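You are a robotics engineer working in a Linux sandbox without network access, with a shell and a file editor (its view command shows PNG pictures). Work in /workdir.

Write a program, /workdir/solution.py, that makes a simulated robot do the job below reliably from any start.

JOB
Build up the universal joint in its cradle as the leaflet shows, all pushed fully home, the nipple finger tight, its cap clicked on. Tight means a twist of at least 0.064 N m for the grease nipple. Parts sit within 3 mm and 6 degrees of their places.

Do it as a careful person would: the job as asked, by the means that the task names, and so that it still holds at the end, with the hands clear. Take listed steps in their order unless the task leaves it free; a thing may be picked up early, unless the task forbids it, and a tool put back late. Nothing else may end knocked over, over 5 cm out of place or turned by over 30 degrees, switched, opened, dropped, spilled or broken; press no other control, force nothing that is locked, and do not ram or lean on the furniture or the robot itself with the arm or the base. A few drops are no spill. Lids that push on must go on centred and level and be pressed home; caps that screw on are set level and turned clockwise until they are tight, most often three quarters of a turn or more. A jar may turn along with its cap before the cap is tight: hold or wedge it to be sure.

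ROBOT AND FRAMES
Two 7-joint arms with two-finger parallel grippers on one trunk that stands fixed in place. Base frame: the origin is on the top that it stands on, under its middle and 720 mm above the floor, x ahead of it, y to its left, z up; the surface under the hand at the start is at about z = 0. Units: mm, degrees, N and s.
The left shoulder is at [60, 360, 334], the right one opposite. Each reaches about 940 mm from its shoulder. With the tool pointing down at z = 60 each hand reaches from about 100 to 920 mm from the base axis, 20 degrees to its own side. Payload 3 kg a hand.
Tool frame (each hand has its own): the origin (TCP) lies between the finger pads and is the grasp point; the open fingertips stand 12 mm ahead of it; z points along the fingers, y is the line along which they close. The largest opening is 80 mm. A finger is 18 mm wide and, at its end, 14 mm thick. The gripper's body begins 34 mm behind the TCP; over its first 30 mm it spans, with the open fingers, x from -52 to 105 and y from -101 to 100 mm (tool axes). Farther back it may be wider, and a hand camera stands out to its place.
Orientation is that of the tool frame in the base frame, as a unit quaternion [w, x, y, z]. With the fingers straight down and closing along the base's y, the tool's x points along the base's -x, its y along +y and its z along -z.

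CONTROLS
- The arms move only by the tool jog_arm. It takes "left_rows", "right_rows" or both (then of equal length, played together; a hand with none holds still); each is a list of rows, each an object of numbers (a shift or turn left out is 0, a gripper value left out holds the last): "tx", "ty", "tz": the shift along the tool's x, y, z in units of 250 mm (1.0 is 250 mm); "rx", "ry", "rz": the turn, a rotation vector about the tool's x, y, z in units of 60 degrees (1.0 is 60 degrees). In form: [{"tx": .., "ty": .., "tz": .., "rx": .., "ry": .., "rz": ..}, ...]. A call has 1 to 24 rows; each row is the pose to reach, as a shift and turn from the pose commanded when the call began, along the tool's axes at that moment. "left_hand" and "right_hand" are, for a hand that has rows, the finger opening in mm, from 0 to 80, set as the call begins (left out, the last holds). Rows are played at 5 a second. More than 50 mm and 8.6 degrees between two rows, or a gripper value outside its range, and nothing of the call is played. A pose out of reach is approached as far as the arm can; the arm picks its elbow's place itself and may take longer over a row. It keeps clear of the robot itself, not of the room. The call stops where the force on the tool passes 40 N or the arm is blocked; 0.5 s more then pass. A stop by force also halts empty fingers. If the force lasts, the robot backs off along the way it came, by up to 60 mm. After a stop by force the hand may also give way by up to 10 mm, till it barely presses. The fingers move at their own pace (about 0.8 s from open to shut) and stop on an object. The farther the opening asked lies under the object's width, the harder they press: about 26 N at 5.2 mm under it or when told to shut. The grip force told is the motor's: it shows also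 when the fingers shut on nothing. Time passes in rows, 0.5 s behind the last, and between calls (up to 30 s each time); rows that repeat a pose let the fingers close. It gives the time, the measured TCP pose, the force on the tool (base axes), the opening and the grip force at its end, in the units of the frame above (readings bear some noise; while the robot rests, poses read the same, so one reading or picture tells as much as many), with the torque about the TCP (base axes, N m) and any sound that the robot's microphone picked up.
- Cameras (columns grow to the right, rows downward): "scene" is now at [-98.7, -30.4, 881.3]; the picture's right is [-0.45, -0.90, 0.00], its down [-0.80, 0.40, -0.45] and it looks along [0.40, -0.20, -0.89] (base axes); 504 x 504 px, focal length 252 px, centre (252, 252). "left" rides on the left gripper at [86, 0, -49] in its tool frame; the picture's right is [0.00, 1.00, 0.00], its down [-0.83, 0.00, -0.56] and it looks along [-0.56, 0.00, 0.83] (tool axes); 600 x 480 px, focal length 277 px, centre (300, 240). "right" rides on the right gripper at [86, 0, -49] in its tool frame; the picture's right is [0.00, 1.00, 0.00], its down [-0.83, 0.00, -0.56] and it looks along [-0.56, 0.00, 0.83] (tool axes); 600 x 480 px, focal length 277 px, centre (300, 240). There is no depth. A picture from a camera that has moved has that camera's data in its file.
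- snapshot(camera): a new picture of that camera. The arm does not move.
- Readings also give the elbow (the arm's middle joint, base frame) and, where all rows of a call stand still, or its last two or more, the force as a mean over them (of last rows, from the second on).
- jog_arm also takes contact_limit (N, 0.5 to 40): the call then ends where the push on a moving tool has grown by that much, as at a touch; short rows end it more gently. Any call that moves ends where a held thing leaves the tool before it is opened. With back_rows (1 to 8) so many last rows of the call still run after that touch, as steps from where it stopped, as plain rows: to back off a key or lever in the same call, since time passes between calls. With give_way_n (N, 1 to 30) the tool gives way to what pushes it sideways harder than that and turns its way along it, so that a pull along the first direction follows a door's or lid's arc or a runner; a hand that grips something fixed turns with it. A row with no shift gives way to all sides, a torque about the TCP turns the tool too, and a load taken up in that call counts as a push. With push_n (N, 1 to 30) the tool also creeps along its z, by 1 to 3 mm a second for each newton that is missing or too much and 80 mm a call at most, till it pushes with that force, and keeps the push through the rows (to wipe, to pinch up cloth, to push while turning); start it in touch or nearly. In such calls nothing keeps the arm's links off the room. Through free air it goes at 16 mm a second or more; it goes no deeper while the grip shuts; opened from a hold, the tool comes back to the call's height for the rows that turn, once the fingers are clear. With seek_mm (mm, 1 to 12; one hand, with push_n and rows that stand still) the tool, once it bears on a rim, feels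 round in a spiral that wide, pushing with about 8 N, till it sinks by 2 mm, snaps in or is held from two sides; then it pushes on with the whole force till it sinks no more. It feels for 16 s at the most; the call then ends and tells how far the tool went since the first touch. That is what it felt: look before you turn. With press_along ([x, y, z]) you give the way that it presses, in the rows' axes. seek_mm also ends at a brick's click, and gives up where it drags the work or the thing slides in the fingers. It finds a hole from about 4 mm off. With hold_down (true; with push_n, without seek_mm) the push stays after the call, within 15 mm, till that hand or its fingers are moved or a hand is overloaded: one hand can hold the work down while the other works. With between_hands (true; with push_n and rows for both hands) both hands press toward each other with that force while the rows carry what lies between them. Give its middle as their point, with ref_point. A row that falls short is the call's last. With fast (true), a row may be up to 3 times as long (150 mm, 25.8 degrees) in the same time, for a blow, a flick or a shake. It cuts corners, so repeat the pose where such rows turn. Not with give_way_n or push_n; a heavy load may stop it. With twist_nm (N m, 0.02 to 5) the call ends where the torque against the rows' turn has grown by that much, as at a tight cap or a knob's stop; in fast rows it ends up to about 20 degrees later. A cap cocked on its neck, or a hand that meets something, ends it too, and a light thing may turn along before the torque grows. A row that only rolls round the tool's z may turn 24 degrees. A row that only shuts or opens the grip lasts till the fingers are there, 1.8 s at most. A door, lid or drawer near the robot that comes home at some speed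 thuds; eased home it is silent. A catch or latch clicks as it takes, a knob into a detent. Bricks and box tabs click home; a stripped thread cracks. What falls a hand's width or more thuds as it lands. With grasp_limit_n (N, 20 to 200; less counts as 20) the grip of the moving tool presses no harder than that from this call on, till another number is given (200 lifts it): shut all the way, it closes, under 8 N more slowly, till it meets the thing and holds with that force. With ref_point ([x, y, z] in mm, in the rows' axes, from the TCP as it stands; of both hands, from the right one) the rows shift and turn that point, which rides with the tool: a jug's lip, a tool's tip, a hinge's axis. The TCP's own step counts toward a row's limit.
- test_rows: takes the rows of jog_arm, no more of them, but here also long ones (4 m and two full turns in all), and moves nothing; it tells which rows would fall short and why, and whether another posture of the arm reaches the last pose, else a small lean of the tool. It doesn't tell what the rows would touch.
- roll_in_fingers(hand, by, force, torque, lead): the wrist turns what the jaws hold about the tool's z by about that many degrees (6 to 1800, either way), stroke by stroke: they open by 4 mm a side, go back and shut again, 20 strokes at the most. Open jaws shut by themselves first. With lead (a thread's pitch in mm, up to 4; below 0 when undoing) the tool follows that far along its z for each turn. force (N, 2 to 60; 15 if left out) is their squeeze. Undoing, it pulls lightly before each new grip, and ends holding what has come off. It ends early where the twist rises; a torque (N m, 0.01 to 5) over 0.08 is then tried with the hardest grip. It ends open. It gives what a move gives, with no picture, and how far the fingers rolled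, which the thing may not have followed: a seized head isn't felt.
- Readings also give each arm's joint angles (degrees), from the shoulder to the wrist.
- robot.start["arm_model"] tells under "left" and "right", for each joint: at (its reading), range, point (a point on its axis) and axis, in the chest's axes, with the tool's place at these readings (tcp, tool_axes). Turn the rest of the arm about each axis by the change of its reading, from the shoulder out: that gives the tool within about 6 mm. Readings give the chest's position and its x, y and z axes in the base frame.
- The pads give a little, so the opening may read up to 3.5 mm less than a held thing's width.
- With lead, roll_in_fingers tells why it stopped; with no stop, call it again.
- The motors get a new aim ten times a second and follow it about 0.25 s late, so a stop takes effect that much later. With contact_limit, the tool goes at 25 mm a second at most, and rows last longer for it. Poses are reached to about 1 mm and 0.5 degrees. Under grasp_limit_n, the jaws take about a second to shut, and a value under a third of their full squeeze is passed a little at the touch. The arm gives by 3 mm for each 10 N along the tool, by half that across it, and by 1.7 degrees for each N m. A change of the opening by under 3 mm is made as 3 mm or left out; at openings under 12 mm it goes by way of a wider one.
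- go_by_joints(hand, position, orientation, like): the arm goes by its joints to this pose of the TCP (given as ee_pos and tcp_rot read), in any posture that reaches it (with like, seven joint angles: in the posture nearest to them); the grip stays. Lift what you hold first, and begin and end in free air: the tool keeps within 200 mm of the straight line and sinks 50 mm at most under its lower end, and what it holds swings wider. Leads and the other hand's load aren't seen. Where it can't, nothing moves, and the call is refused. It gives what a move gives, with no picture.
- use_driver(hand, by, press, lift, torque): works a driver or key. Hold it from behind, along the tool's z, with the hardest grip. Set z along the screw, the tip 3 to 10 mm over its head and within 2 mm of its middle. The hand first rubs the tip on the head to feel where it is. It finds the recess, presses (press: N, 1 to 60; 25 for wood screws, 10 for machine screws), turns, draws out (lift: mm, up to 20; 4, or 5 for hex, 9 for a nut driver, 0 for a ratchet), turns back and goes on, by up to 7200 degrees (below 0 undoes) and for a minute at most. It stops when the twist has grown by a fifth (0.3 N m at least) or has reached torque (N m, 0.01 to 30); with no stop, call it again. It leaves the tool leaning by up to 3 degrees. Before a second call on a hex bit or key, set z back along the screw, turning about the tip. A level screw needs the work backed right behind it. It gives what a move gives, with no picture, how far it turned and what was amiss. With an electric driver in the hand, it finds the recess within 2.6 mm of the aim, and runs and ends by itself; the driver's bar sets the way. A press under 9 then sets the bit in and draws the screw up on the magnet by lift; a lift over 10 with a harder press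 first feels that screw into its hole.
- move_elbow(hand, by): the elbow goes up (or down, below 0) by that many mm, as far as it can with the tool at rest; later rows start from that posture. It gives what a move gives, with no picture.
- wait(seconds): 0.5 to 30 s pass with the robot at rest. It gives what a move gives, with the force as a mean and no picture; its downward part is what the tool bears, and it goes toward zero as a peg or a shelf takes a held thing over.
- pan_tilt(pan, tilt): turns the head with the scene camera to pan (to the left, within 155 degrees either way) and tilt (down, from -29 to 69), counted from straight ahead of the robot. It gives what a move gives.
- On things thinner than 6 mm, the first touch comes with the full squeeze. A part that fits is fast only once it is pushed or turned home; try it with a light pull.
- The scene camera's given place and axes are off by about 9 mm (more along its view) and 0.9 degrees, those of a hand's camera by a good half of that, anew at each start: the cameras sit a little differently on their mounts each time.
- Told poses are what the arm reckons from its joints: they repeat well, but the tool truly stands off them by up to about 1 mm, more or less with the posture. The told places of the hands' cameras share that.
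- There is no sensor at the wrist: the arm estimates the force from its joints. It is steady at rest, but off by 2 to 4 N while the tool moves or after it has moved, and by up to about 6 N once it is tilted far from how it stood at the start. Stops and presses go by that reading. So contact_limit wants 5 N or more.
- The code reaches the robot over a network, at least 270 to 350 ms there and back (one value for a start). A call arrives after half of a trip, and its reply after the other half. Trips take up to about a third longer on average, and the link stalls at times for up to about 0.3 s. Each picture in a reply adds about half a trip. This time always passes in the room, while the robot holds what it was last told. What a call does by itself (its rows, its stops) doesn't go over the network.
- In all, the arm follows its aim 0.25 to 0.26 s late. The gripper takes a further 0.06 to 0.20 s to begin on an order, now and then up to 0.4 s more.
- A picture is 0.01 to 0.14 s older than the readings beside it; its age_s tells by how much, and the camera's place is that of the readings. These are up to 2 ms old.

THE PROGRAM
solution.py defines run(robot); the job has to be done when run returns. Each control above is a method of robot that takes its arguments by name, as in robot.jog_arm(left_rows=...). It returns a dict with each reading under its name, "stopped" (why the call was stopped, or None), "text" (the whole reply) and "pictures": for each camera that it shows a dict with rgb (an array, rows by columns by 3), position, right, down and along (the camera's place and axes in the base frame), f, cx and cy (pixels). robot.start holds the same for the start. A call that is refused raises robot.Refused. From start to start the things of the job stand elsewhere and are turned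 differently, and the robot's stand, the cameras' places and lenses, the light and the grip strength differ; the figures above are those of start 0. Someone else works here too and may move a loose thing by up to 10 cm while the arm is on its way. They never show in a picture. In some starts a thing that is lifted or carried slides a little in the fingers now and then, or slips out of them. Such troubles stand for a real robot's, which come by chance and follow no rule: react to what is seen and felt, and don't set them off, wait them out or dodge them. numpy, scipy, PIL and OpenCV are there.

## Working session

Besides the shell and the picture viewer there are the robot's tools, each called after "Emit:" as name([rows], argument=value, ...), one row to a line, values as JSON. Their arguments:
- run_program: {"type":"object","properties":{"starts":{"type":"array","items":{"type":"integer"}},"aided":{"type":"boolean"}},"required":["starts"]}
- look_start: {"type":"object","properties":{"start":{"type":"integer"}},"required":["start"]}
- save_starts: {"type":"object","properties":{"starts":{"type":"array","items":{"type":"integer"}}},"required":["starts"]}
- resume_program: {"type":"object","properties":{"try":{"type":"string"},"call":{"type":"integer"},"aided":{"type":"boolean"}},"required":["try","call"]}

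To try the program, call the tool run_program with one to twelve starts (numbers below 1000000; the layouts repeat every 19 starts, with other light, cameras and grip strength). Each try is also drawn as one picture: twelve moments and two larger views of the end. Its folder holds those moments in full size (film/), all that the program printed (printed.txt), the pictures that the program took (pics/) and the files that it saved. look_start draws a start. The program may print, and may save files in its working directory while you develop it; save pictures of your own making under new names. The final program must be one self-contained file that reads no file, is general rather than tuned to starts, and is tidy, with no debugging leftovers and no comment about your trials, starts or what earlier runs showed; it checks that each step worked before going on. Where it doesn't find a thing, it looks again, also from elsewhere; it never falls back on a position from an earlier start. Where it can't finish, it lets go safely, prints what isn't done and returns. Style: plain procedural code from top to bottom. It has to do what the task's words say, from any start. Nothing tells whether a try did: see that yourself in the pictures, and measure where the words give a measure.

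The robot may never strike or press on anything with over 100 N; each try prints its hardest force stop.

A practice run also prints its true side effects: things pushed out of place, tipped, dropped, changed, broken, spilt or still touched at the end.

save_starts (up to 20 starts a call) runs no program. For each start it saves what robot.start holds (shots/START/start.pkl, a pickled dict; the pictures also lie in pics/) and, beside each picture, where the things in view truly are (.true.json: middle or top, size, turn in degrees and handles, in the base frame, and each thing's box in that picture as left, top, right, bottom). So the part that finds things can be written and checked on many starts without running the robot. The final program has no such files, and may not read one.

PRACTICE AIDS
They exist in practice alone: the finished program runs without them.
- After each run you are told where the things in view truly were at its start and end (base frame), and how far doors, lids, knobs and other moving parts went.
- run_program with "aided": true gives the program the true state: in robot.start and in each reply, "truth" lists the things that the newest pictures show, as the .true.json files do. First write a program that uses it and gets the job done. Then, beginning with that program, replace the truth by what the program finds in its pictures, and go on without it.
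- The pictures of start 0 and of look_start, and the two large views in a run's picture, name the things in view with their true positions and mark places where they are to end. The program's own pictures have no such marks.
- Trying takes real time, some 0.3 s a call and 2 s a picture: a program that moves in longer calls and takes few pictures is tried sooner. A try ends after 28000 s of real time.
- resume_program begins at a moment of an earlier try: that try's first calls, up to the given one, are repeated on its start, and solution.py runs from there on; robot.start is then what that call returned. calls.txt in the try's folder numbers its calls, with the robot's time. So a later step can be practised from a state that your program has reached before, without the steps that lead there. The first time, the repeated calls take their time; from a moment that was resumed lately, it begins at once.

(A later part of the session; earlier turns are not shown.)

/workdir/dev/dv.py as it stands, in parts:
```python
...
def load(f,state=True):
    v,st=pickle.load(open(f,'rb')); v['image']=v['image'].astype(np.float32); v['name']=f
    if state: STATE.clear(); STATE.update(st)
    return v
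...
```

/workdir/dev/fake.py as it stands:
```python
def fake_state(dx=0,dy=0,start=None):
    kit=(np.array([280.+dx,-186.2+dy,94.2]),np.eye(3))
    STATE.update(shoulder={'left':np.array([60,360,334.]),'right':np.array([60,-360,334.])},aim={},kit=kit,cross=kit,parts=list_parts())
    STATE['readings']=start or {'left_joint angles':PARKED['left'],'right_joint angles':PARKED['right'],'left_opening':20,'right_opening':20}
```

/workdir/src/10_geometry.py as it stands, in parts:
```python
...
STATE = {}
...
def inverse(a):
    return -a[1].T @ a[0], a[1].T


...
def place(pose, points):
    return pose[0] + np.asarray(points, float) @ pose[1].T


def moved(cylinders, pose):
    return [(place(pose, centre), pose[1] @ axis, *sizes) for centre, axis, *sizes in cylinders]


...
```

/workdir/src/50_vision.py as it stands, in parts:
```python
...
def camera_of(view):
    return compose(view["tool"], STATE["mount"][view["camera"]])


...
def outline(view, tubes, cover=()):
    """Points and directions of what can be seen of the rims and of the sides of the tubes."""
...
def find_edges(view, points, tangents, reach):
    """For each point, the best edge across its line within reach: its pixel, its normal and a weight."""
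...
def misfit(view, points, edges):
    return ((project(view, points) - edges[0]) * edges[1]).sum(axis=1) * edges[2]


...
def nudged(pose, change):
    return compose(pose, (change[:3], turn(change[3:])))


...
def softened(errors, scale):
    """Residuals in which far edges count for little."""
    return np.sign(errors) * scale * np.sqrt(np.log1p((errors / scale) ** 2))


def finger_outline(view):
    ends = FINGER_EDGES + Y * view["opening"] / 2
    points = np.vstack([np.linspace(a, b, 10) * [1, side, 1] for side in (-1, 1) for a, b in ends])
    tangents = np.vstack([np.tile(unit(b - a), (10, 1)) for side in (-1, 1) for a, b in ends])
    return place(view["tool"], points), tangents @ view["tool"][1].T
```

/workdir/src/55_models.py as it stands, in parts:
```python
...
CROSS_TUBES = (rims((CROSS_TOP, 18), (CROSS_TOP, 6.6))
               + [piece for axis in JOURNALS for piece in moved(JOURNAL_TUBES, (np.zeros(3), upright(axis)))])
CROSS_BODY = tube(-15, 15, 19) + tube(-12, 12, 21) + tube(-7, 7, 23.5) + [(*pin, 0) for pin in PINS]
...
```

View /workdir/m1.png

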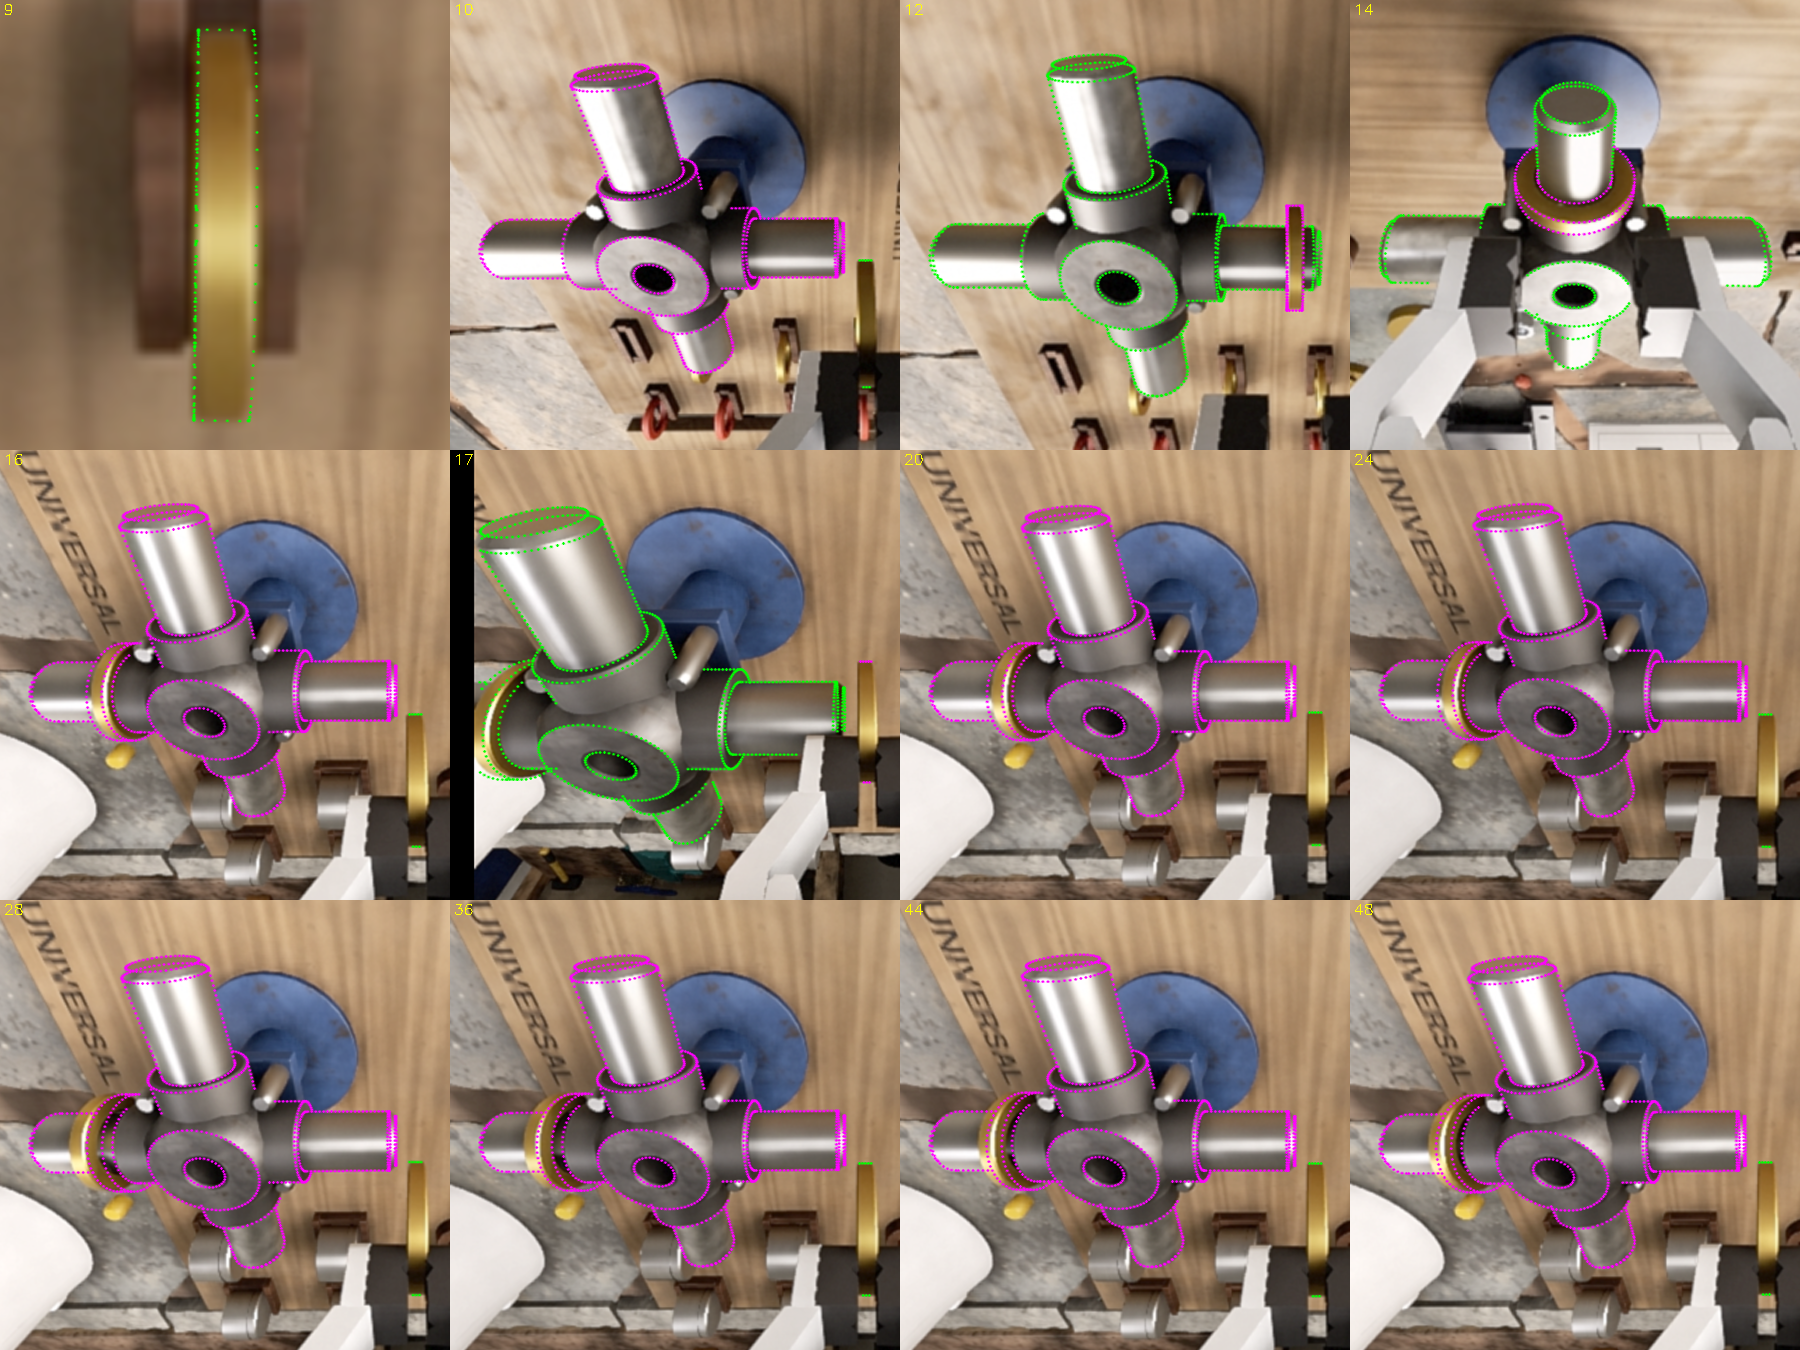

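```bash
cd /workdir; cat > dev/t_lens.py <<'EOF'
exec(open('/workdir/dev/dv.py').read())
def project(view, points):
    local = place(inverse(camera_of(view)), points); u=local[..., :2] / np.maximum(local[..., 2:], 1.0)
    return u*(1+L[0]+L[1]*(u**2).sum(-1,keepdims=True)) * view["focal"] + view["middle"]+L[2:4]
for hand,ns in (('left',(1,2,3,4,10,12,13,14,16,17)),('right',(5,6,7,8))):
    V=[load(f'runs/017_start3/v{n:03d}.pkl') for n in ns]; load('runs/017_start3/v009.pkl'); L=np.zeros(4)
    m0=STATE['mount'][hand]; cross=STATE['cross']; n=len(V)
    x=np.zeros(10+4*n+4); sp=np.r_[3,3,3,.4,.4,.4,.02,.03,2,2,np.tile([2,2,.7,1],n),.5,.5,.5,.5]
    def adopt(x):
        global L
        STATE['mount'][hand]=nudged(m0,x[:6]); L=x[6:10]
        return [nudged(cross,np.r_[x[10+4*k:13+4*k],0,0,x[13+4*k]]) for k in [0,0,0,0]+list(range(4,n))]
    for reach in (4,2.5,1.5,1.5):
        P=adopt(x); F=[(v,finger_outline(v)[0],find_edges(v,*finger_outline(v),reach)) for v in V]
        C=[]
        for v,p in zip(V,P):
            pts,t=outline(v,moved(CROSS_TUBES,p),moved(CROSS_BODY,p)); C.append((v,place(inverse(p),pts),find_edges(v,pts,t,reach)))
        def res(x):
            P=adopt(x); e=[misfit(*f) for f in F]+[misfit(v,place(p,l),E) for (v,l,E),p in zip(C,P)]
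            return np.r_[softened(np.concatenate(e),reach/4),x/sp]
        r=least_squares(res,x,max_nfev=8); x=r.x; print(hand,x[:6],x[6:10]*[100,100,1,1],r.cost)
    print(x[10:10+4*n].reshape(-1,4))
EOF
python3 dev/t_lens.py; python3 dev/show.py 17 2 900 12 13
```

```text
left [ 0.09  0.24 -0.07  0.25 -0.09 -0.03] [-0.34  0.72 -0.1  -0.5 ] 2270.637549877314
left [ 0.12  0.28 -0.11  0.15 -0.07 -0.02] [-0.29  0.84  0.05  0.15] 864.6406989325153
left [ 0.16  0.16 -0.27  0.08 -0.03 -0.02] [-0.13  0.97  0.37  0.23] 368.18541499660006
left [ 0.16  0.11 -0.38  0.12 -0.02 -0.02] [-0.04  0.96  0.43 -0.11] 362.90515228487914
[[ 0.78  1.27  0.7   0.05]
 [ 0.   -0.    0.   -0.  ]
 [-0.   -0.    0.   -0.  ]
 [-0.   -0.    0.   -0.  ]
 [ 1.62  2.16 -0.72  0.17]
 [ 1.82  1.93 -0.33 -0.16]
 [ 1.21  1.87 -0.01 -0.22]
 [ 1.49  1.6  -0.14 -0.25]
 [ 1.52  1.49 -0.11 -0.19]
 [ 1.36  1.2  -0.07  0.28]]
right [ 0.17 -0.22 -0.78  0.28 -0.01  0.1 ] [ 0.05  1.58  0.2  -2.16] 467.47226295483085
right [ 0.12 -0.16 -0.83  0.31  0.01  0.08] [ 0.09  1.56  0.21 -2.08] 248.29705624630697
right [ 0.1  -0.13 -0.9   0.26  0.01  0.06] [ 0.24  1.45  0.18 -1.71] 137.0737147328897
right [ 0.08 -0.13 -0.93  0.26  0.02  0.06] [ 0.29  1.42  0.16 -1.68] 137.6502080887533
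[[ 0.11  0.14  0.11 -0.07]
 [ 0.    0.    0.    0.  ]
 [ 0.    0.    0.    0.  ]
 [ 0.    0.    0.    0.  ]]
```

View /workdir/m1.png

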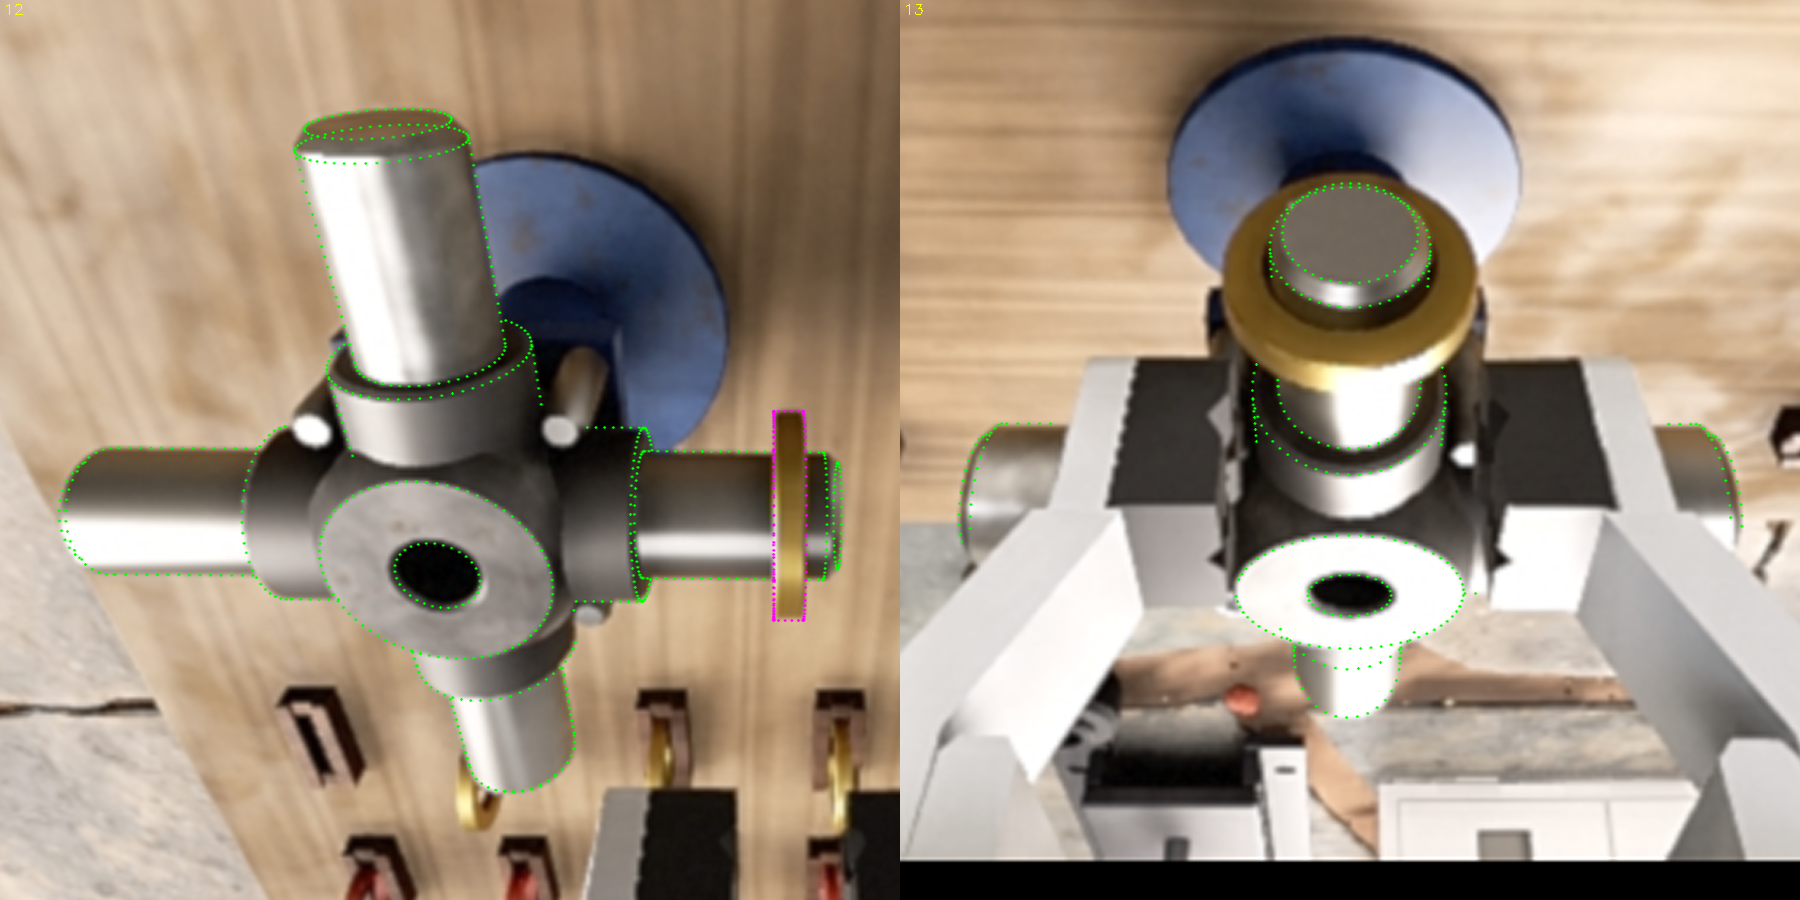

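```bash
cd /workdir; ls; wc -l src/* dev/*.py; cat dev/build.sh; cat src/00* 2>/dev/null; cat src/10_geometry* src/20_arm*
```

```text
__pycache__
dev
m1.png
m2.png
pics
runs
shots
solution.py
src
start0
    75 src/10_geometry.py
   126 src/20_arm.py
   106 src/30_room.py
   228 src/40_motion.py
   201 src/50_vision.py
    58 src/55_models.py
   112 src/60_finding.py
    77 src/65_measuring.py
    91 src/70_grips.py
   193 src/80_steps.py
    30 src/90_run.py
    30 src/dev_helpers.py
    13 dev/ba.py
    29 dev/dv.py
    14 dev/e1.py
    57 dev/edge.py
     4 dev/fake.py
    20 dev/geo2.py
    48 dev/geo_cross.py
    13 dev/geo_fing.py
    50 dev/ik.py
    27 dev/kin.py
    12 dev/layouts.py
    69 dev/lib0.py
   111 dev/lib1.py
    21 dev/mont.py
    29 dev/show.py
    44 dev/t.py
    15 dev/t_fing.py
    22 dev/t_lens.py
    25 dev/t_models.py
    26 dev/t_models2.py
    26 dev/t_models3.py
    37 dev/t_models4.py
     7 dev/t_share.py
     5 dev/t_spot.py
  2051 total
#!/bin/bash
# dev/build.sh [final] [extra.py]
cd /workdir
if [ "$1" = final ]; then
  cat src/[0-9]*.py | grep -v '# DEV$' | python3 -c "
import sys,re
s=sys.stdin.read()
s=re.sub(r'\n{4,}','\n\n\n',s).rstrip('\n')+'\n'
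open('solution.py','w').write(s)"
else
  cat src/[0-8]*.py src/dev_helpers.py src/9*.py $1 > solution.py
fi
python3 -m py_compile solution.py
"""Builds up the universal joint: dust rings, seals, needle cups, grease nipple, dust cap.

Lengths are in mm and angles in degrees. A pose is a pair (position, rotation matrix) in the base frame.
"""
import itertools

import cv2
import numpy as np
from scipy.optimize import least_squares
from scipy.spatial.transform import Rotation

X, Y, Z = np.eye(3)
HANDS = ("left", "right")
STATE = {}


# ---------------------------------------------------------------- geometry

def unit(v):
    v = np.asarray(v, float)
    return v / np.maximum(np.linalg.norm(v, axis=-1, keepdims=True), 1e-9)


def length(v):
    return np.linalg.norm(v, axis=-1)


def turn(vector):
    """Rotation matrices of rotation vectors."""
    return Rotation.from_rotvec(np.asarray(vector, float), degrees=True).as_matrix()


def turn_vector(matrix):
    return Rotation.from_matrix(matrix).as_rotvec(degrees=True)


def about(axis, angles):
    """Rotation matrices about one of the coordinate axes."""
    return turn(np.multiply.outer(angles, axis))


def swing(a, b):
    """The smallest rotation that takes direction a to direction b."""
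    normal = np.cross(unit(a), unit(b))
    return turn(unit(normal) * np.degrees(np.arctan2(length(normal), unit(a) @ unit(b))))


def angle_between(a, b):
    return np.degrees(np.arccos(np.clip(unit(a) @ unit(b), -1, 1)))


def compose(a, b):
    return a[0] + a[1] @ b[0], a[1] @ b[1]


def inverse(a):
    return -a[1].T @ a[0], a[1].T


def shifted(pose, by):
    return pose[0] + by, pose[1]


def place(pose, points):
    return pose[0] + np.asarray(points, float) @ pose[1].T


def moved(cylinders, pose):
    return [(place(pose, centre), pose[1] @ axis, *sizes) for centre, axis, *sizes in cylinders]


def spun(pose, angle):
    """A pose turned about its own z."""
    return pose[0], pose[1] @ about(Z, angle)


# ---------------------------------------------------------------- the arms

# The left arm is reckoned as the mirror image of the right one.
MIRROR = {"left": np.diag([1.0, -1.0, 1.0]), "right": np.eye(3)}
DOWN = np.diag([-1.0, 1.0, -1.0])
UPPER_ARM = np.array([82.5, 0.0, 316.0])
FOREARM = np.array([-82.5, 0.0, 384.0])
WRIST_TO_TCP = np.array([88.0, 0.0, -207.0])
LIMITS = np.array([[-164, 164], [-99, 99], [-164, 164], [6, 174], [-164, 164], [-33, 179], [-209, 119]], float)
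PARKED = {"left": np.array([-10, -20, 0, 125, 0, 75, -10.0]), "right": np.array([15, -45, 0, 110, 0, 115, 0.0])}
FINGERTIP = 12.0
PAD_HALF_WIDTH = 8.6

# Balls (x, y, z, radius) that fill the links, each in its own frame.
SHOULDER_BALLS = [(0, -65, 0, 60), (0, 0, 0, 60), (0, 65, 0, 60)]
UPPER_BALLS = [(0, 0, 70, 58), (0, 0, 140, 58), (0, 0, 210, 58), (82, -55, 316, 58), (82, 55, 316, 58)]
FOREARM_BALLS = [(-82, 0, 100, 58), (-82, 0, 170, 56), (-82, 0, 240, 50)]
WRIST_BALLS = [(0, y, z, 48) for y in (-60, 60) for z in (-80, 0)]
FLANGE_BALLS = [(88, 0, z, 45) for z in (40, 0, -40, -80)]
HAND_BALLS = ([(x, y, -46, 12) for x in (-12, 12) for y in np.linspace(-90, 90, 19)]
              + [(0, y, -74, 29) for y in np.linspace(-75, 75, 7)]
              + [(94, 0, -70, 22), (55, 0, -80, 20), (-38, 0, -66, 20), (0, -62, -122, 26), (0, 62, -122, 26)])


def finger_balls(opening):
    pads = [(x, y, z, 3) for x in (-6, 0, 6) for y in (3, 11.4) for z in (9, 3, -3)]
    shanks = [(0, 13, -14, 10), (0, 17, -26, 11)]
    return np.array([(x, side * (y + opening / 2), z, r) for side in (-1, 1) for x, y, z, r in pads + shanks])


def link_frames(hand, joints):
    """Origins and axes of shoulder, upper arm, forearm, wrist, flange and tool for many postures."""
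    q = np.atleast_2d(joints)
    shoulder = np.tile(STATE["shoulder"][hand] @ MIRROR[hand], (len(q), 1))
    r1 = about(Z, q[:, 0])
    r3 = r1 @ about(Y, q[:, 1]) @ about(Z, q[:, 2])
    r4 = r3 @ about(Y, q[:, 3])
    r5 = r4 @ about(Z, q[:, 4])
    r6 = r5 @ about(Y, q[:, 5] - 180)
    elbow = shoulder + r3 @ UPPER_ARM
    wrist = elbow + r4 @ FOREARM
    frames = [(shoulder, r1), (shoulder, r3), (elbow, r4), (wrist, r5), (wrist, r6),
              (wrist + r6 @ WRIST_TO_TCP, r6 @ about(Z, -q[:, 6]) @ DOWN)]
    return [(p @ MIRROR[hand], MIRROR[hand] @ r @ MIRROR[hand]) for p, r in frames]


def tool_at(hand, joints):
    position, axes = link_frames(hand, joints)[-1]
    return position[0], axes[0]


def postures(hand, pose):
    """The joint angles that reach a tool pose, sampled along the last joint."""
    mirror = MIRROR[hand]
    q7 = np.arange(LIMITS[6, 0], LIMITS[6, 1], 2.5)
    r6 = mirror @ pose[1] @ mirror @ DOWN @ about(Z, q7)
    wrist = mirror @ (pose[0] - STATE["shoulder"][hand]) - r6 @ WRIST_TO_TCP
    upper, fore = length(UPPER_ARM), length(FOREARM)
    cosine = (upper ** 2 + fore ** 2 - length(wrist) ** 2) / (2 * upper * fore)
    q4 = 180 - np.degrees(np.arccos(np.clip(cosine, -1, 1))) + angle_between(UPPER_ARM, FOREARM)
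    from_forearm = about(Y, -q4) @ UPPER_ARM + FOREARM
    from_flange = np.einsum("nji,nj->ni", r6, wrist)
    sine = from_flange[:, 1] / from_forearm[:, 0]
    possible = (abs(cosine) < 1) & (abs(sine) < 1)
    roll = np.degrees(np.arcsin(np.clip(sine, -1, 1)))
    found = []
    for q5 in (-roll, roll % 360 - 180):
        from_wrist = np.einsum("nji,nj->ni", about(Z, q5), from_forearm)
        bend = np.degrees(np.arctan2(from_wrist[:, 0], from_wrist[:, 2])
                          - np.arctan2(from_flange[:, 0], from_flange[:, 2]))
        r3 = r6 @ about(Y, -bend) @ about(Z, -q5) @ about(Y, -q4)
        for sign in (1, -1):
            shoulder = np.degrees([np.arctan2(sign * r3[:, 1, 2], sign * r3[:, 0, 2]),
                                   sign * np.arccos(np.clip(r3[:, 2, 2], -1, 1)),
                                   np.arctan2(sign * r3[:, 2, 1], -sign * r3[:, 2, 0])])
            found.append(np.c_[shoulder.T, q4, q5, bend % 360 - 180, q7][possible])
    found = np.vstack(found)
    return found[joint_room(found) > 2]


def joint_room(joints):
    """Degrees left to the nearest joint limit or to the stretched elbow."""
    room = np.minimum(joints - LIMITS[:, 0], LIMITS[:, 1] - joints).min(axis=-1)
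    return np.minimum(room, joints[..., 3] - 38)


def balls_of(frames, groups):
    """Centres (postures, balls, 3) and radii of groups of balls that ride on these frames."""
    groups = [np.array(group, float) for group in groups]
    centres = [p[:, None] + group[:, :3] @ r.transpose(0, 2, 1) for (p, r), group in zip(frames, groups)]
    return np.concatenate(centres, axis=1), np.concatenate([group[:, 3] for group in groups])


def ball_gap(a, b):
    """The smallest gap between two sets of balls, for each posture."""
    square = (a[0] ** 2).sum(-1)[:, :, None] + (b[0] ** 2).sum(-1)[:, None] - 2 * a[0] @ b[0].transpose(0, 2, 1)
    return (np.sqrt(np.maximum(square, 0)) - a[1][:, None] - b[1]).min(axis=(1, 2))


def cylinder_gap(balls, cylinders):
    """The smallest gap between balls and cylinders (centre, axis, half length, radius), for each posture."""
    centre, axis, half, radius = (np.array(column, float) for column in zip(*cylinders))
    along = balls[0] @ axis.T - (centre * axis).sum(1)
    square = (balls[0] ** 2).sum(-1)[..., None] - 2 * balls[0] @ centre.T + (centre ** 2).sum(1)
    axial, radial = abs(along) - half, np.sqrt(np.maximum(square - along ** 2, 0)) - radius
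    gap = np.hypot(np.maximum(axial, 0), np.maximum(radial, 0)) + np.minimum(np.maximum(axial, radial), 0)
    return (gap - balls[1][:, None]).min(axis=(1, 2))


def robot_gap(hand, frames, other_joints):
    """How clear an arm is of itself, the bases, the mast and the other arm."""
    links = [SHOULDER_BALLS, UPPER_BALLS, FOREARM_BALLS, WRIST_BALLS, FLANGE_BALLS, HAND_BALLS[::3] + HAND_BALLS[-5:]]
    fixed = [((-60, 0, 450), Z, 450, 60)]
    for x, y, z in STATE["shoulder"].values():
        fixed += [((x, y, z - 100), Z, 100, 55), ((x, y, z - 260), Z, 74, 78)]
    outer = balls_of(frames[2:], links[2:])
    other = balls_of(link_frames(other_hand(hand), other_joints), links)
    return np.min([cylinder_gap(outer, fixed),
                   ball_gap(balls_of(frames[3:], links[3:]), balls_of(frames[:2], links[:2])),
                   ball_gap(balls_of(frames[1:], links[1:]), other)], axis=0)


def other_hand(hand):
    return HANDS[hand == "left"]
```

```bash
cd /workdir; cat src/30_room* src/40_motion*
```

```text
# ---------------------------------------------------------------- the kit

# The kit's frame lies in the middle of the cross: z up, x the way that the closed ends of the cups face.
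BOARD_TOP = -79.0
BOARD_THICKNESS = 15.0
BOARD_CORNERS = np.array([[-120.0, -264.0], [160.0, 256.0]])
JOURNALS = np.array([-X, -Y, Y, X])
JOURNAL_END = 64.0
CROSS_TOP = 17.0
PINS = [((x, y, -5), Z, 13, 3) for x in (-19.5, 19.5) for y in (-19.5, 19.5)]
CROSS_CYLINDERS = ([((0, 0, -76), Z, 3, 42), ((0, 0, -45), Z, 28, 28), ((0, 0, 0), Z, CROSS_TOP, 22)] + PINS
                   + [((0, 0, 0), axis, half, radius) for axis in (X, Y) for half, radius in ((64, 11), (31, 15))])

# For each kind of part: its radius, half its length, its width between the fingers, and how far from the middle
# of the cross it sits when home.
RADIUS = {"dust ring": 18.0, "seal": 17.5, "cup": 19.0, "nipple": 8.5, "cap": 7.0}
HALF = {"dust ring": 2.5, "seal": 3.0, "cup": 13.5, "nipple": 13.0, "cap": 7.0}
WIDTH = {"dust ring": 5.0, "seal": 6.0, "cup": 38.0, "nipple": 15.0, "cap": 14.0}
HOME = {"dust ring": 33.5, "seal": 39.0, "cup": 55.5, "nipple": 23.0, "cap": 33.0}
HOLDERS = {"dust ring": [(x, 149.0, -61.0) for x in (99.0, 41.0, -17.0, -75.0)],
           "seal": [(x, 229.0, -61.5) for x in (99.0, 41.0, -17.0, -75.0)],
           "cup": [(x, y, -60.0) for x in (20.0, -65.0) for y in (-229.0, -149.0)],
           "nipple": [(105.0, -150.0, -61.0)]}

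# A part is a dict: its kind, what it is "on" (the kit, the cross, a hand, or None if that is not known), its pose
# there, its holder, and whether it is home. A part's z is its axis, pointing away from the cross once it is fitted.


def upright(axis):
    """Axes with z along a direction and x as far up as can be."""
    side = unit(np.cross(axis, Z)) if abs(axis[2]) < 0.99 else unit(np.cross(axis, X))
    return np.column_stack([np.cross(side, axis), side, axis])


def list_parts():
    parts = [{"kind": "cap", "on": None, "pose": None, "holder": None, "home": False}]
    for kind, centres in HOLDERS.items():
        for centre in centres:
            holder = np.array(centre), about(Z, 30) if kind == "nipple" else upright(X)
            parts.append({"kind": kind, "on": "kit", "pose": holder, "holder": holder, "home": False})
    return parts


def frame_of(name):
    return tool_pose(name) if name in HANDS else STATE[name]


def pose_of(part):
    return compose(frame_of(part["on"]), part["pose"])


def note_pose(part, on, pose):
    part.update(on=on, pose=compose(inverse(frame_of(on)), pose))


def parts_on(*names):
    return [part for part in STATE["parts"] if part["on"] in names]


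def others(parts, without):
    return [part for part in parts if not any(part is gone for gone in without)]


def obstacles(without=()):
    """The cross, the holders and the parts, as cylinders."""
    slots = [((x, y, BOARD_TOP + 1), Y, 20, 9) for x, y, _ in HOLDERS["dust ring"] + HOLDERS["seal"]]
    stands = [((x, y, BOARD_TOP + 6), Z, 7, 14) for x, y, _ in HOLDERS["nipple"]]
    things = moved(CROSS_CYLINDERS, STATE["cross"]) + moved(slots + stands, STATE["kit"])
    for part in others(parts_on("kit", "cross"), without):
        things += moved([((0, 0, 0), Z, HALF[part["kind"]], RADIUS[part["kind"]])], pose_of(part))
    return things


def off_board(points):
    """How far points lie beside the board."""
    flat = place(inverse(STATE["kit"]), points)[..., :2]
    return length(flat - np.clip(flat, *BOARD_CORNERS))


def ground_gap(balls, clutter):
    """The gap to the board and to whatever may stand round it, the higher the farther off."""
    height = STATE["kit"][0][2] + BOARD_TOP + np.clip(1.3 * (off_board(balls[0]) - 25), 0, clutter)
    return (balls[0][..., 2] - balls[1] - height).min(axis=1)


def grasp_gap(poses, opening, without=()):
    """How clear the hand is of the kit in these poses; below zero it would touch."""
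    frame = [tuple(np.array(column) for column in zip(*poses))]
    body, fingers = balls_of(frame, [HAND_BALLS]), balls_of(frame, [finger_balls(opening)])
    things = obstacles(without)
    if cylinder_gap(fingers, things).min() < 0:
        return -1.0
    return min(cylinder_gap(body, things).min(), ground_gap(body, 15).min()) - 3


def travel_slack(hand, joints):
    """For many postures, how much more room there is than travelling needs: to the kit, and to the robot."""
    frames = link_frames(hand, joints)
    load = [(*part["pose"][0], 22) for part in parts_on(hand)]
    tool = np.vstack([HAND_BALLS, finger_balls(reading(hand, "opening"))[::2]] + load)
    balls = balls_of(frames[3:], [WRIST_BALLS, FLANGE_BALLS, tool])
    reach = 800 - length(frames[-1][0][:, :2] - STATE["kit"][0][:2] * 0.5)
    room = np.min([cylinder_gap(balls, obstacles()), ground_gap(balls, 265), reach], axis=0)
    return np.c_[room - 30, robot_gap(hand, frames, reading(other_hand(hand), "joint angles")) - 40]


# ---------------------------------------------------------------- moving

def reading(hand, name):
    return np.array(STATE["readings"][f"{hand}_{name}"], float)


def tool_pose(hand):
    w, x, y, z = reading(hand, "tcp_rot")
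    return reading(hand, "ee_pos"), Rotation.from_quat([x, y, z, w]).as_matrix()


def aimed_pose(hand):
    """The pose that the arm was last told to hold; rows count from there."""
    return STATE["aim"].get(hand) or tool_pose(hand)


def note_reply(hand, reply):
    """Keeps the readings after a move, and marks a part as lost if the fingers have shut further than it allows."""
    STATE["readings"] = reply
    STATE["aim"][hand] = None
    STATE["heard"] += str(reply.get("heard", ""))
    for part in parts_on(hand):
        if reading(hand, "opening") < WIDTH[part["kind"]] - 3.5:
            print(f"The {part['kind']} has slipped out of the fingers.")
            part["on"] = None


def rows_to(hand, poses):
    rows = []
    for pose in poses:
        shift, axes = compose(inverse(aimed_pose(hand)), pose)
        values = np.r_[shift / 250, turn_vector(axes) / 60]
        rows.append(dict(zip(("tx", "ty", "tz", "rx", "ry", "rz"), values.tolist())))
    return rows


def line(start, end, step):
    spin = turn_vector(end[1] @ start[1].T)
    count = int(max(length(end[0] - start[0]) / step, length(spin) / 8)) + 1
    return [(start[0] + (end[0] - start[0]) * k, turn(spin * k) @ start[1]) for k in np.arange(1, count + 1) / count]


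def jog(robot, hand, poses, opening=None, **options):
    """Plays poses as rows. Tells whether the last one was reached."""
    if opening is not None:
        options[f"{hand}_hand"] = float(opening)
    reply = robot.jog_arm(**{f"{hand}_rows": rows_to(hand, poses)}, **options)
    note_reply(hand, reply)
    reached = not reply["stopped"] and length(tool_pose(hand)[0] - poses[-1][0]) < 6
    STATE["aim"][hand] = poses[-1] if reached and "push_n" not in options else None
    debug('jog', hand, reply)  # DEV
    return reached


def move(robot, hand, pose, step=30.0, opening=None, **options):
    """Moves the tool in a straight line. Tells whether it got there."""
    poses = line(aimed_pose(hand), pose, step) + [pose]
    return all(jog(robot, hand, poses[k:k + 24], opening, **options) for k in range(0, len(poses), 24))


def settle(robot, hand, pose):
    """Moves the tool until it reads as standing at a pose. Tells whether it got there."""
    for _ in range(4):
        if not move(robot, hand, pose):
            return False
        here = tool_pose(hand)
        if length(here[0] - pose[0]) < 0.4 and length(turn_vector(here[1] @ pose[1].T)) < 0.6:
            break
        STATE["aim"][hand] = None
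    STATE["aim"][hand] = pose
    return True


def set_fingers(robot, hand, opening, **options):
    jog(robot, hand, [aimed_pose(hand)] * 5, opening, **options)
    return float(reading(hand, "opening"))


def go_by_joints(robot, hand, joints):
    position, axes = tool_at(hand, joints)
    x, y, z, w = Rotation.from_matrix(axes).as_quat().tolist()
    try:
        reply = robot.go_by_joints(hand=hand, position=position.tolist(), orientation=[w, x, y, z],
                                   like=joints.tolist())
    except robot.Refused as e:  # DEV
        print('   refused', joints.round(), e)  # DEV
        return False  # DEV
    except robot.Refused:
        return False
    note_reply(hand, reply)
    debug('goq', hand, reply, joints)  # DEV
    return not reply["stopped"] and abs(reading(hand, "joint angles") - joints).max() < 25


def find_route(hand, start, goal, seed):
    """Postures that lead from start to goal with room to spare, or None."""
    ends = np.array([start, goal])
    at_ends = travel_slack(hand, ends) - 2

    def free(a, b):
        joints = np.linspace(a, b, int(abs(b - a).max() / 2.5) + 2)
        needed = (at_ends + 0.3 * length(joints[:, None] - ends)[..., None]).min(axis=1)
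        return (travel_slack(hand, joints) >= np.minimum(needed, 0)).all()

    def walk_back(node):
        return [node[0]] + (walk_back(node[1]) if node[1] else [])

    random = np.random.default_rng(seed)
    trees = [[(start, None)], [(goal, None)]]
    path = [start, goal] if seed == 0 and free(start, goal) else None
    for count in range(1500):
        if path:
            break
        side = count % 2
        aim = start + (goal - start) * random.random() + random.normal(0, 15 + count / 20, 7)
        aim = np.clip(aim, LIMITS[:, 0] + 4, LIMITS[:, 1] - 4)
        near = min(trees[side], key=lambda node: length(node[0] - aim))
        new = near[0] + (aim - near[0]) * min(1, 35 / length(aim - near[0]))
        if free(near[0], new):
            trees[side].append((new, near))
            across = min(trees[1 - side], key=lambda node: length(node[0] - new))
            if free(new, across[0]):
                path = (walk_back(trees[side][-1])[::-1] + walk_back(across))[::1 - 2 * side]
    if path is None:
        return None
    route, at = [], 0
    while at < len(path) - 1:
        ahead = next(k for k in range(len(path) - 1, at, -1) if k == at + 1 or free(path[at], path[k]))
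        route += list(np.linspace(path[at], path[ahead], int(abs(path[ahead] - path[at]).max() / 45) + 2)[1:])
        at = ahead
    return route


def travel(robot, hand, joints):
    """Takes an arm to a posture through free air. Tells whether it got there."""
    load = parts_on(hand)
    for seed in range(3):
        route = find_route(hand, reading(hand, "joint angles"), joints, seed)
        if route is None:
            return False
        if all(go_by_joints(robot, hand, waypoint) for waypoint in route):
            return True
        if len(parts_on(hand)) < len(load):
            return False
    return False


def park(robot, hand):
    return abs(reading(hand, "joint angles") - PARKED[hand]).max() < 10 or travel(robot, hand, PARKED[hand])


# ---------------------------------------------------------------- choosing how to reach
# A stroke is a list of tool poses: the arm travels to the first by its joints and goes on by rows.

def ease(hand, joints):
    """1 where a posture leaves plenty of room, 0 or less where it leaves none."""
    gap = robot_gap(hand, link_frames(hand, joints), PARKED[other_hand(hand)])
    return np.minimum(np.minimum((gap - 10) / 40, (joint_room(joints) - 3) / 15), 1)


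def ways_to_play(hand, stroke):
    """Clearly different postures in which to begin a stroke, as (merit, posture), the best first."""
    first = joints = postures(hand, stroke[0])
    if not len(first):
        return []
    merit = ease(hand, first)
    for pose in stroke[1:]:
        ahead = postures(hand, pose)
        if not len(ahead):
            return []
        steps = length(joints[:, None] - ahead)
        joints = ahead[steps.argmin(axis=1)]
        merit = np.minimum(merit, np.where(steps.min(axis=1) < 60, ease(hand, joints), 0))
    feasible = merit > 0
    merit -= abs(first[:, [1, 2, 4]]) @ [0.001, 0.001, 0.001]
    ways = []
    for k in np.argsort(-merit):
        if feasible[k] and len(ways) < 3 and all(length(first[k] - way[1]) > 60 for way in ways):
            ways.append((merit[k], first[k]))
    return ways


def merit_of(hand, stroke, opening, without=()):
    """How well a hand can play a stroke: about 1 at best, None if it cannot."""
    gap = grasp_gap(stroke, opening, without)
    ways = ways_to_play(hand, stroke) if gap > 0 else []
    if not ways:
        return None
    return ways[0][0] - max(0, 1 - gap / 8) / 2 - angle_between(stroke[-1][1][:, 2], -Z) / 250


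def ranked(hand, strokes, opening, without=()):
    """The strokes that a hand can play, as (merit, hand, stroke), the best first."""
    options = [(merit_of(hand, stroke, opening, without), hand, stroke) for stroke in strokes]
    return best_first(option for option in options if option[0] is not None)


def best_first(options):
    return sorted(options, key=lambda option: -option[0])


def begin_stroke(robot, hand, stroke):
    """Takes the hand to the first pose of a stroke, in a posture from which the robot can play the rest."""
    if not park(robot, other_hand(hand)):
        return False
    here, load = reading(hand, "joint angles"), parts_on(hand)
    for _, joints in best_first((merit - length(way - here) / 1500, way) for merit, way in ways_to_play(hand, stroke)):
        if len(parts_on(hand)) == len(load) and travel(robot, hand, joints):
            text = robot.test_rows(**{f"{hand}_rows": rows_to(hand, stroke)})["text"]
            if "short" not in text:
                return True
            print('   stroke refused', joints.round(), text)  # DEV
    return False


def begin_best(robot, options):
    """Begins the first of the ranked strokes that works out. Gives its hand and the stroke, or None twice."""
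    for merit, hand, stroke in options[:4]:
        print(f'   begin {hand} merit {merit:.2f} at', stroke[1][0].round(1), 'z', stroke[1][1][:, 2].round(2), 'x', stroke[1][1][:, 0].round(2))  # DEV
        if begin_stroke(robot, hand, stroke):
            return hand, stroke
    return None, None


def backed(pose, by):
    return shifted(pose, -by * pose[1][:, 2])
```

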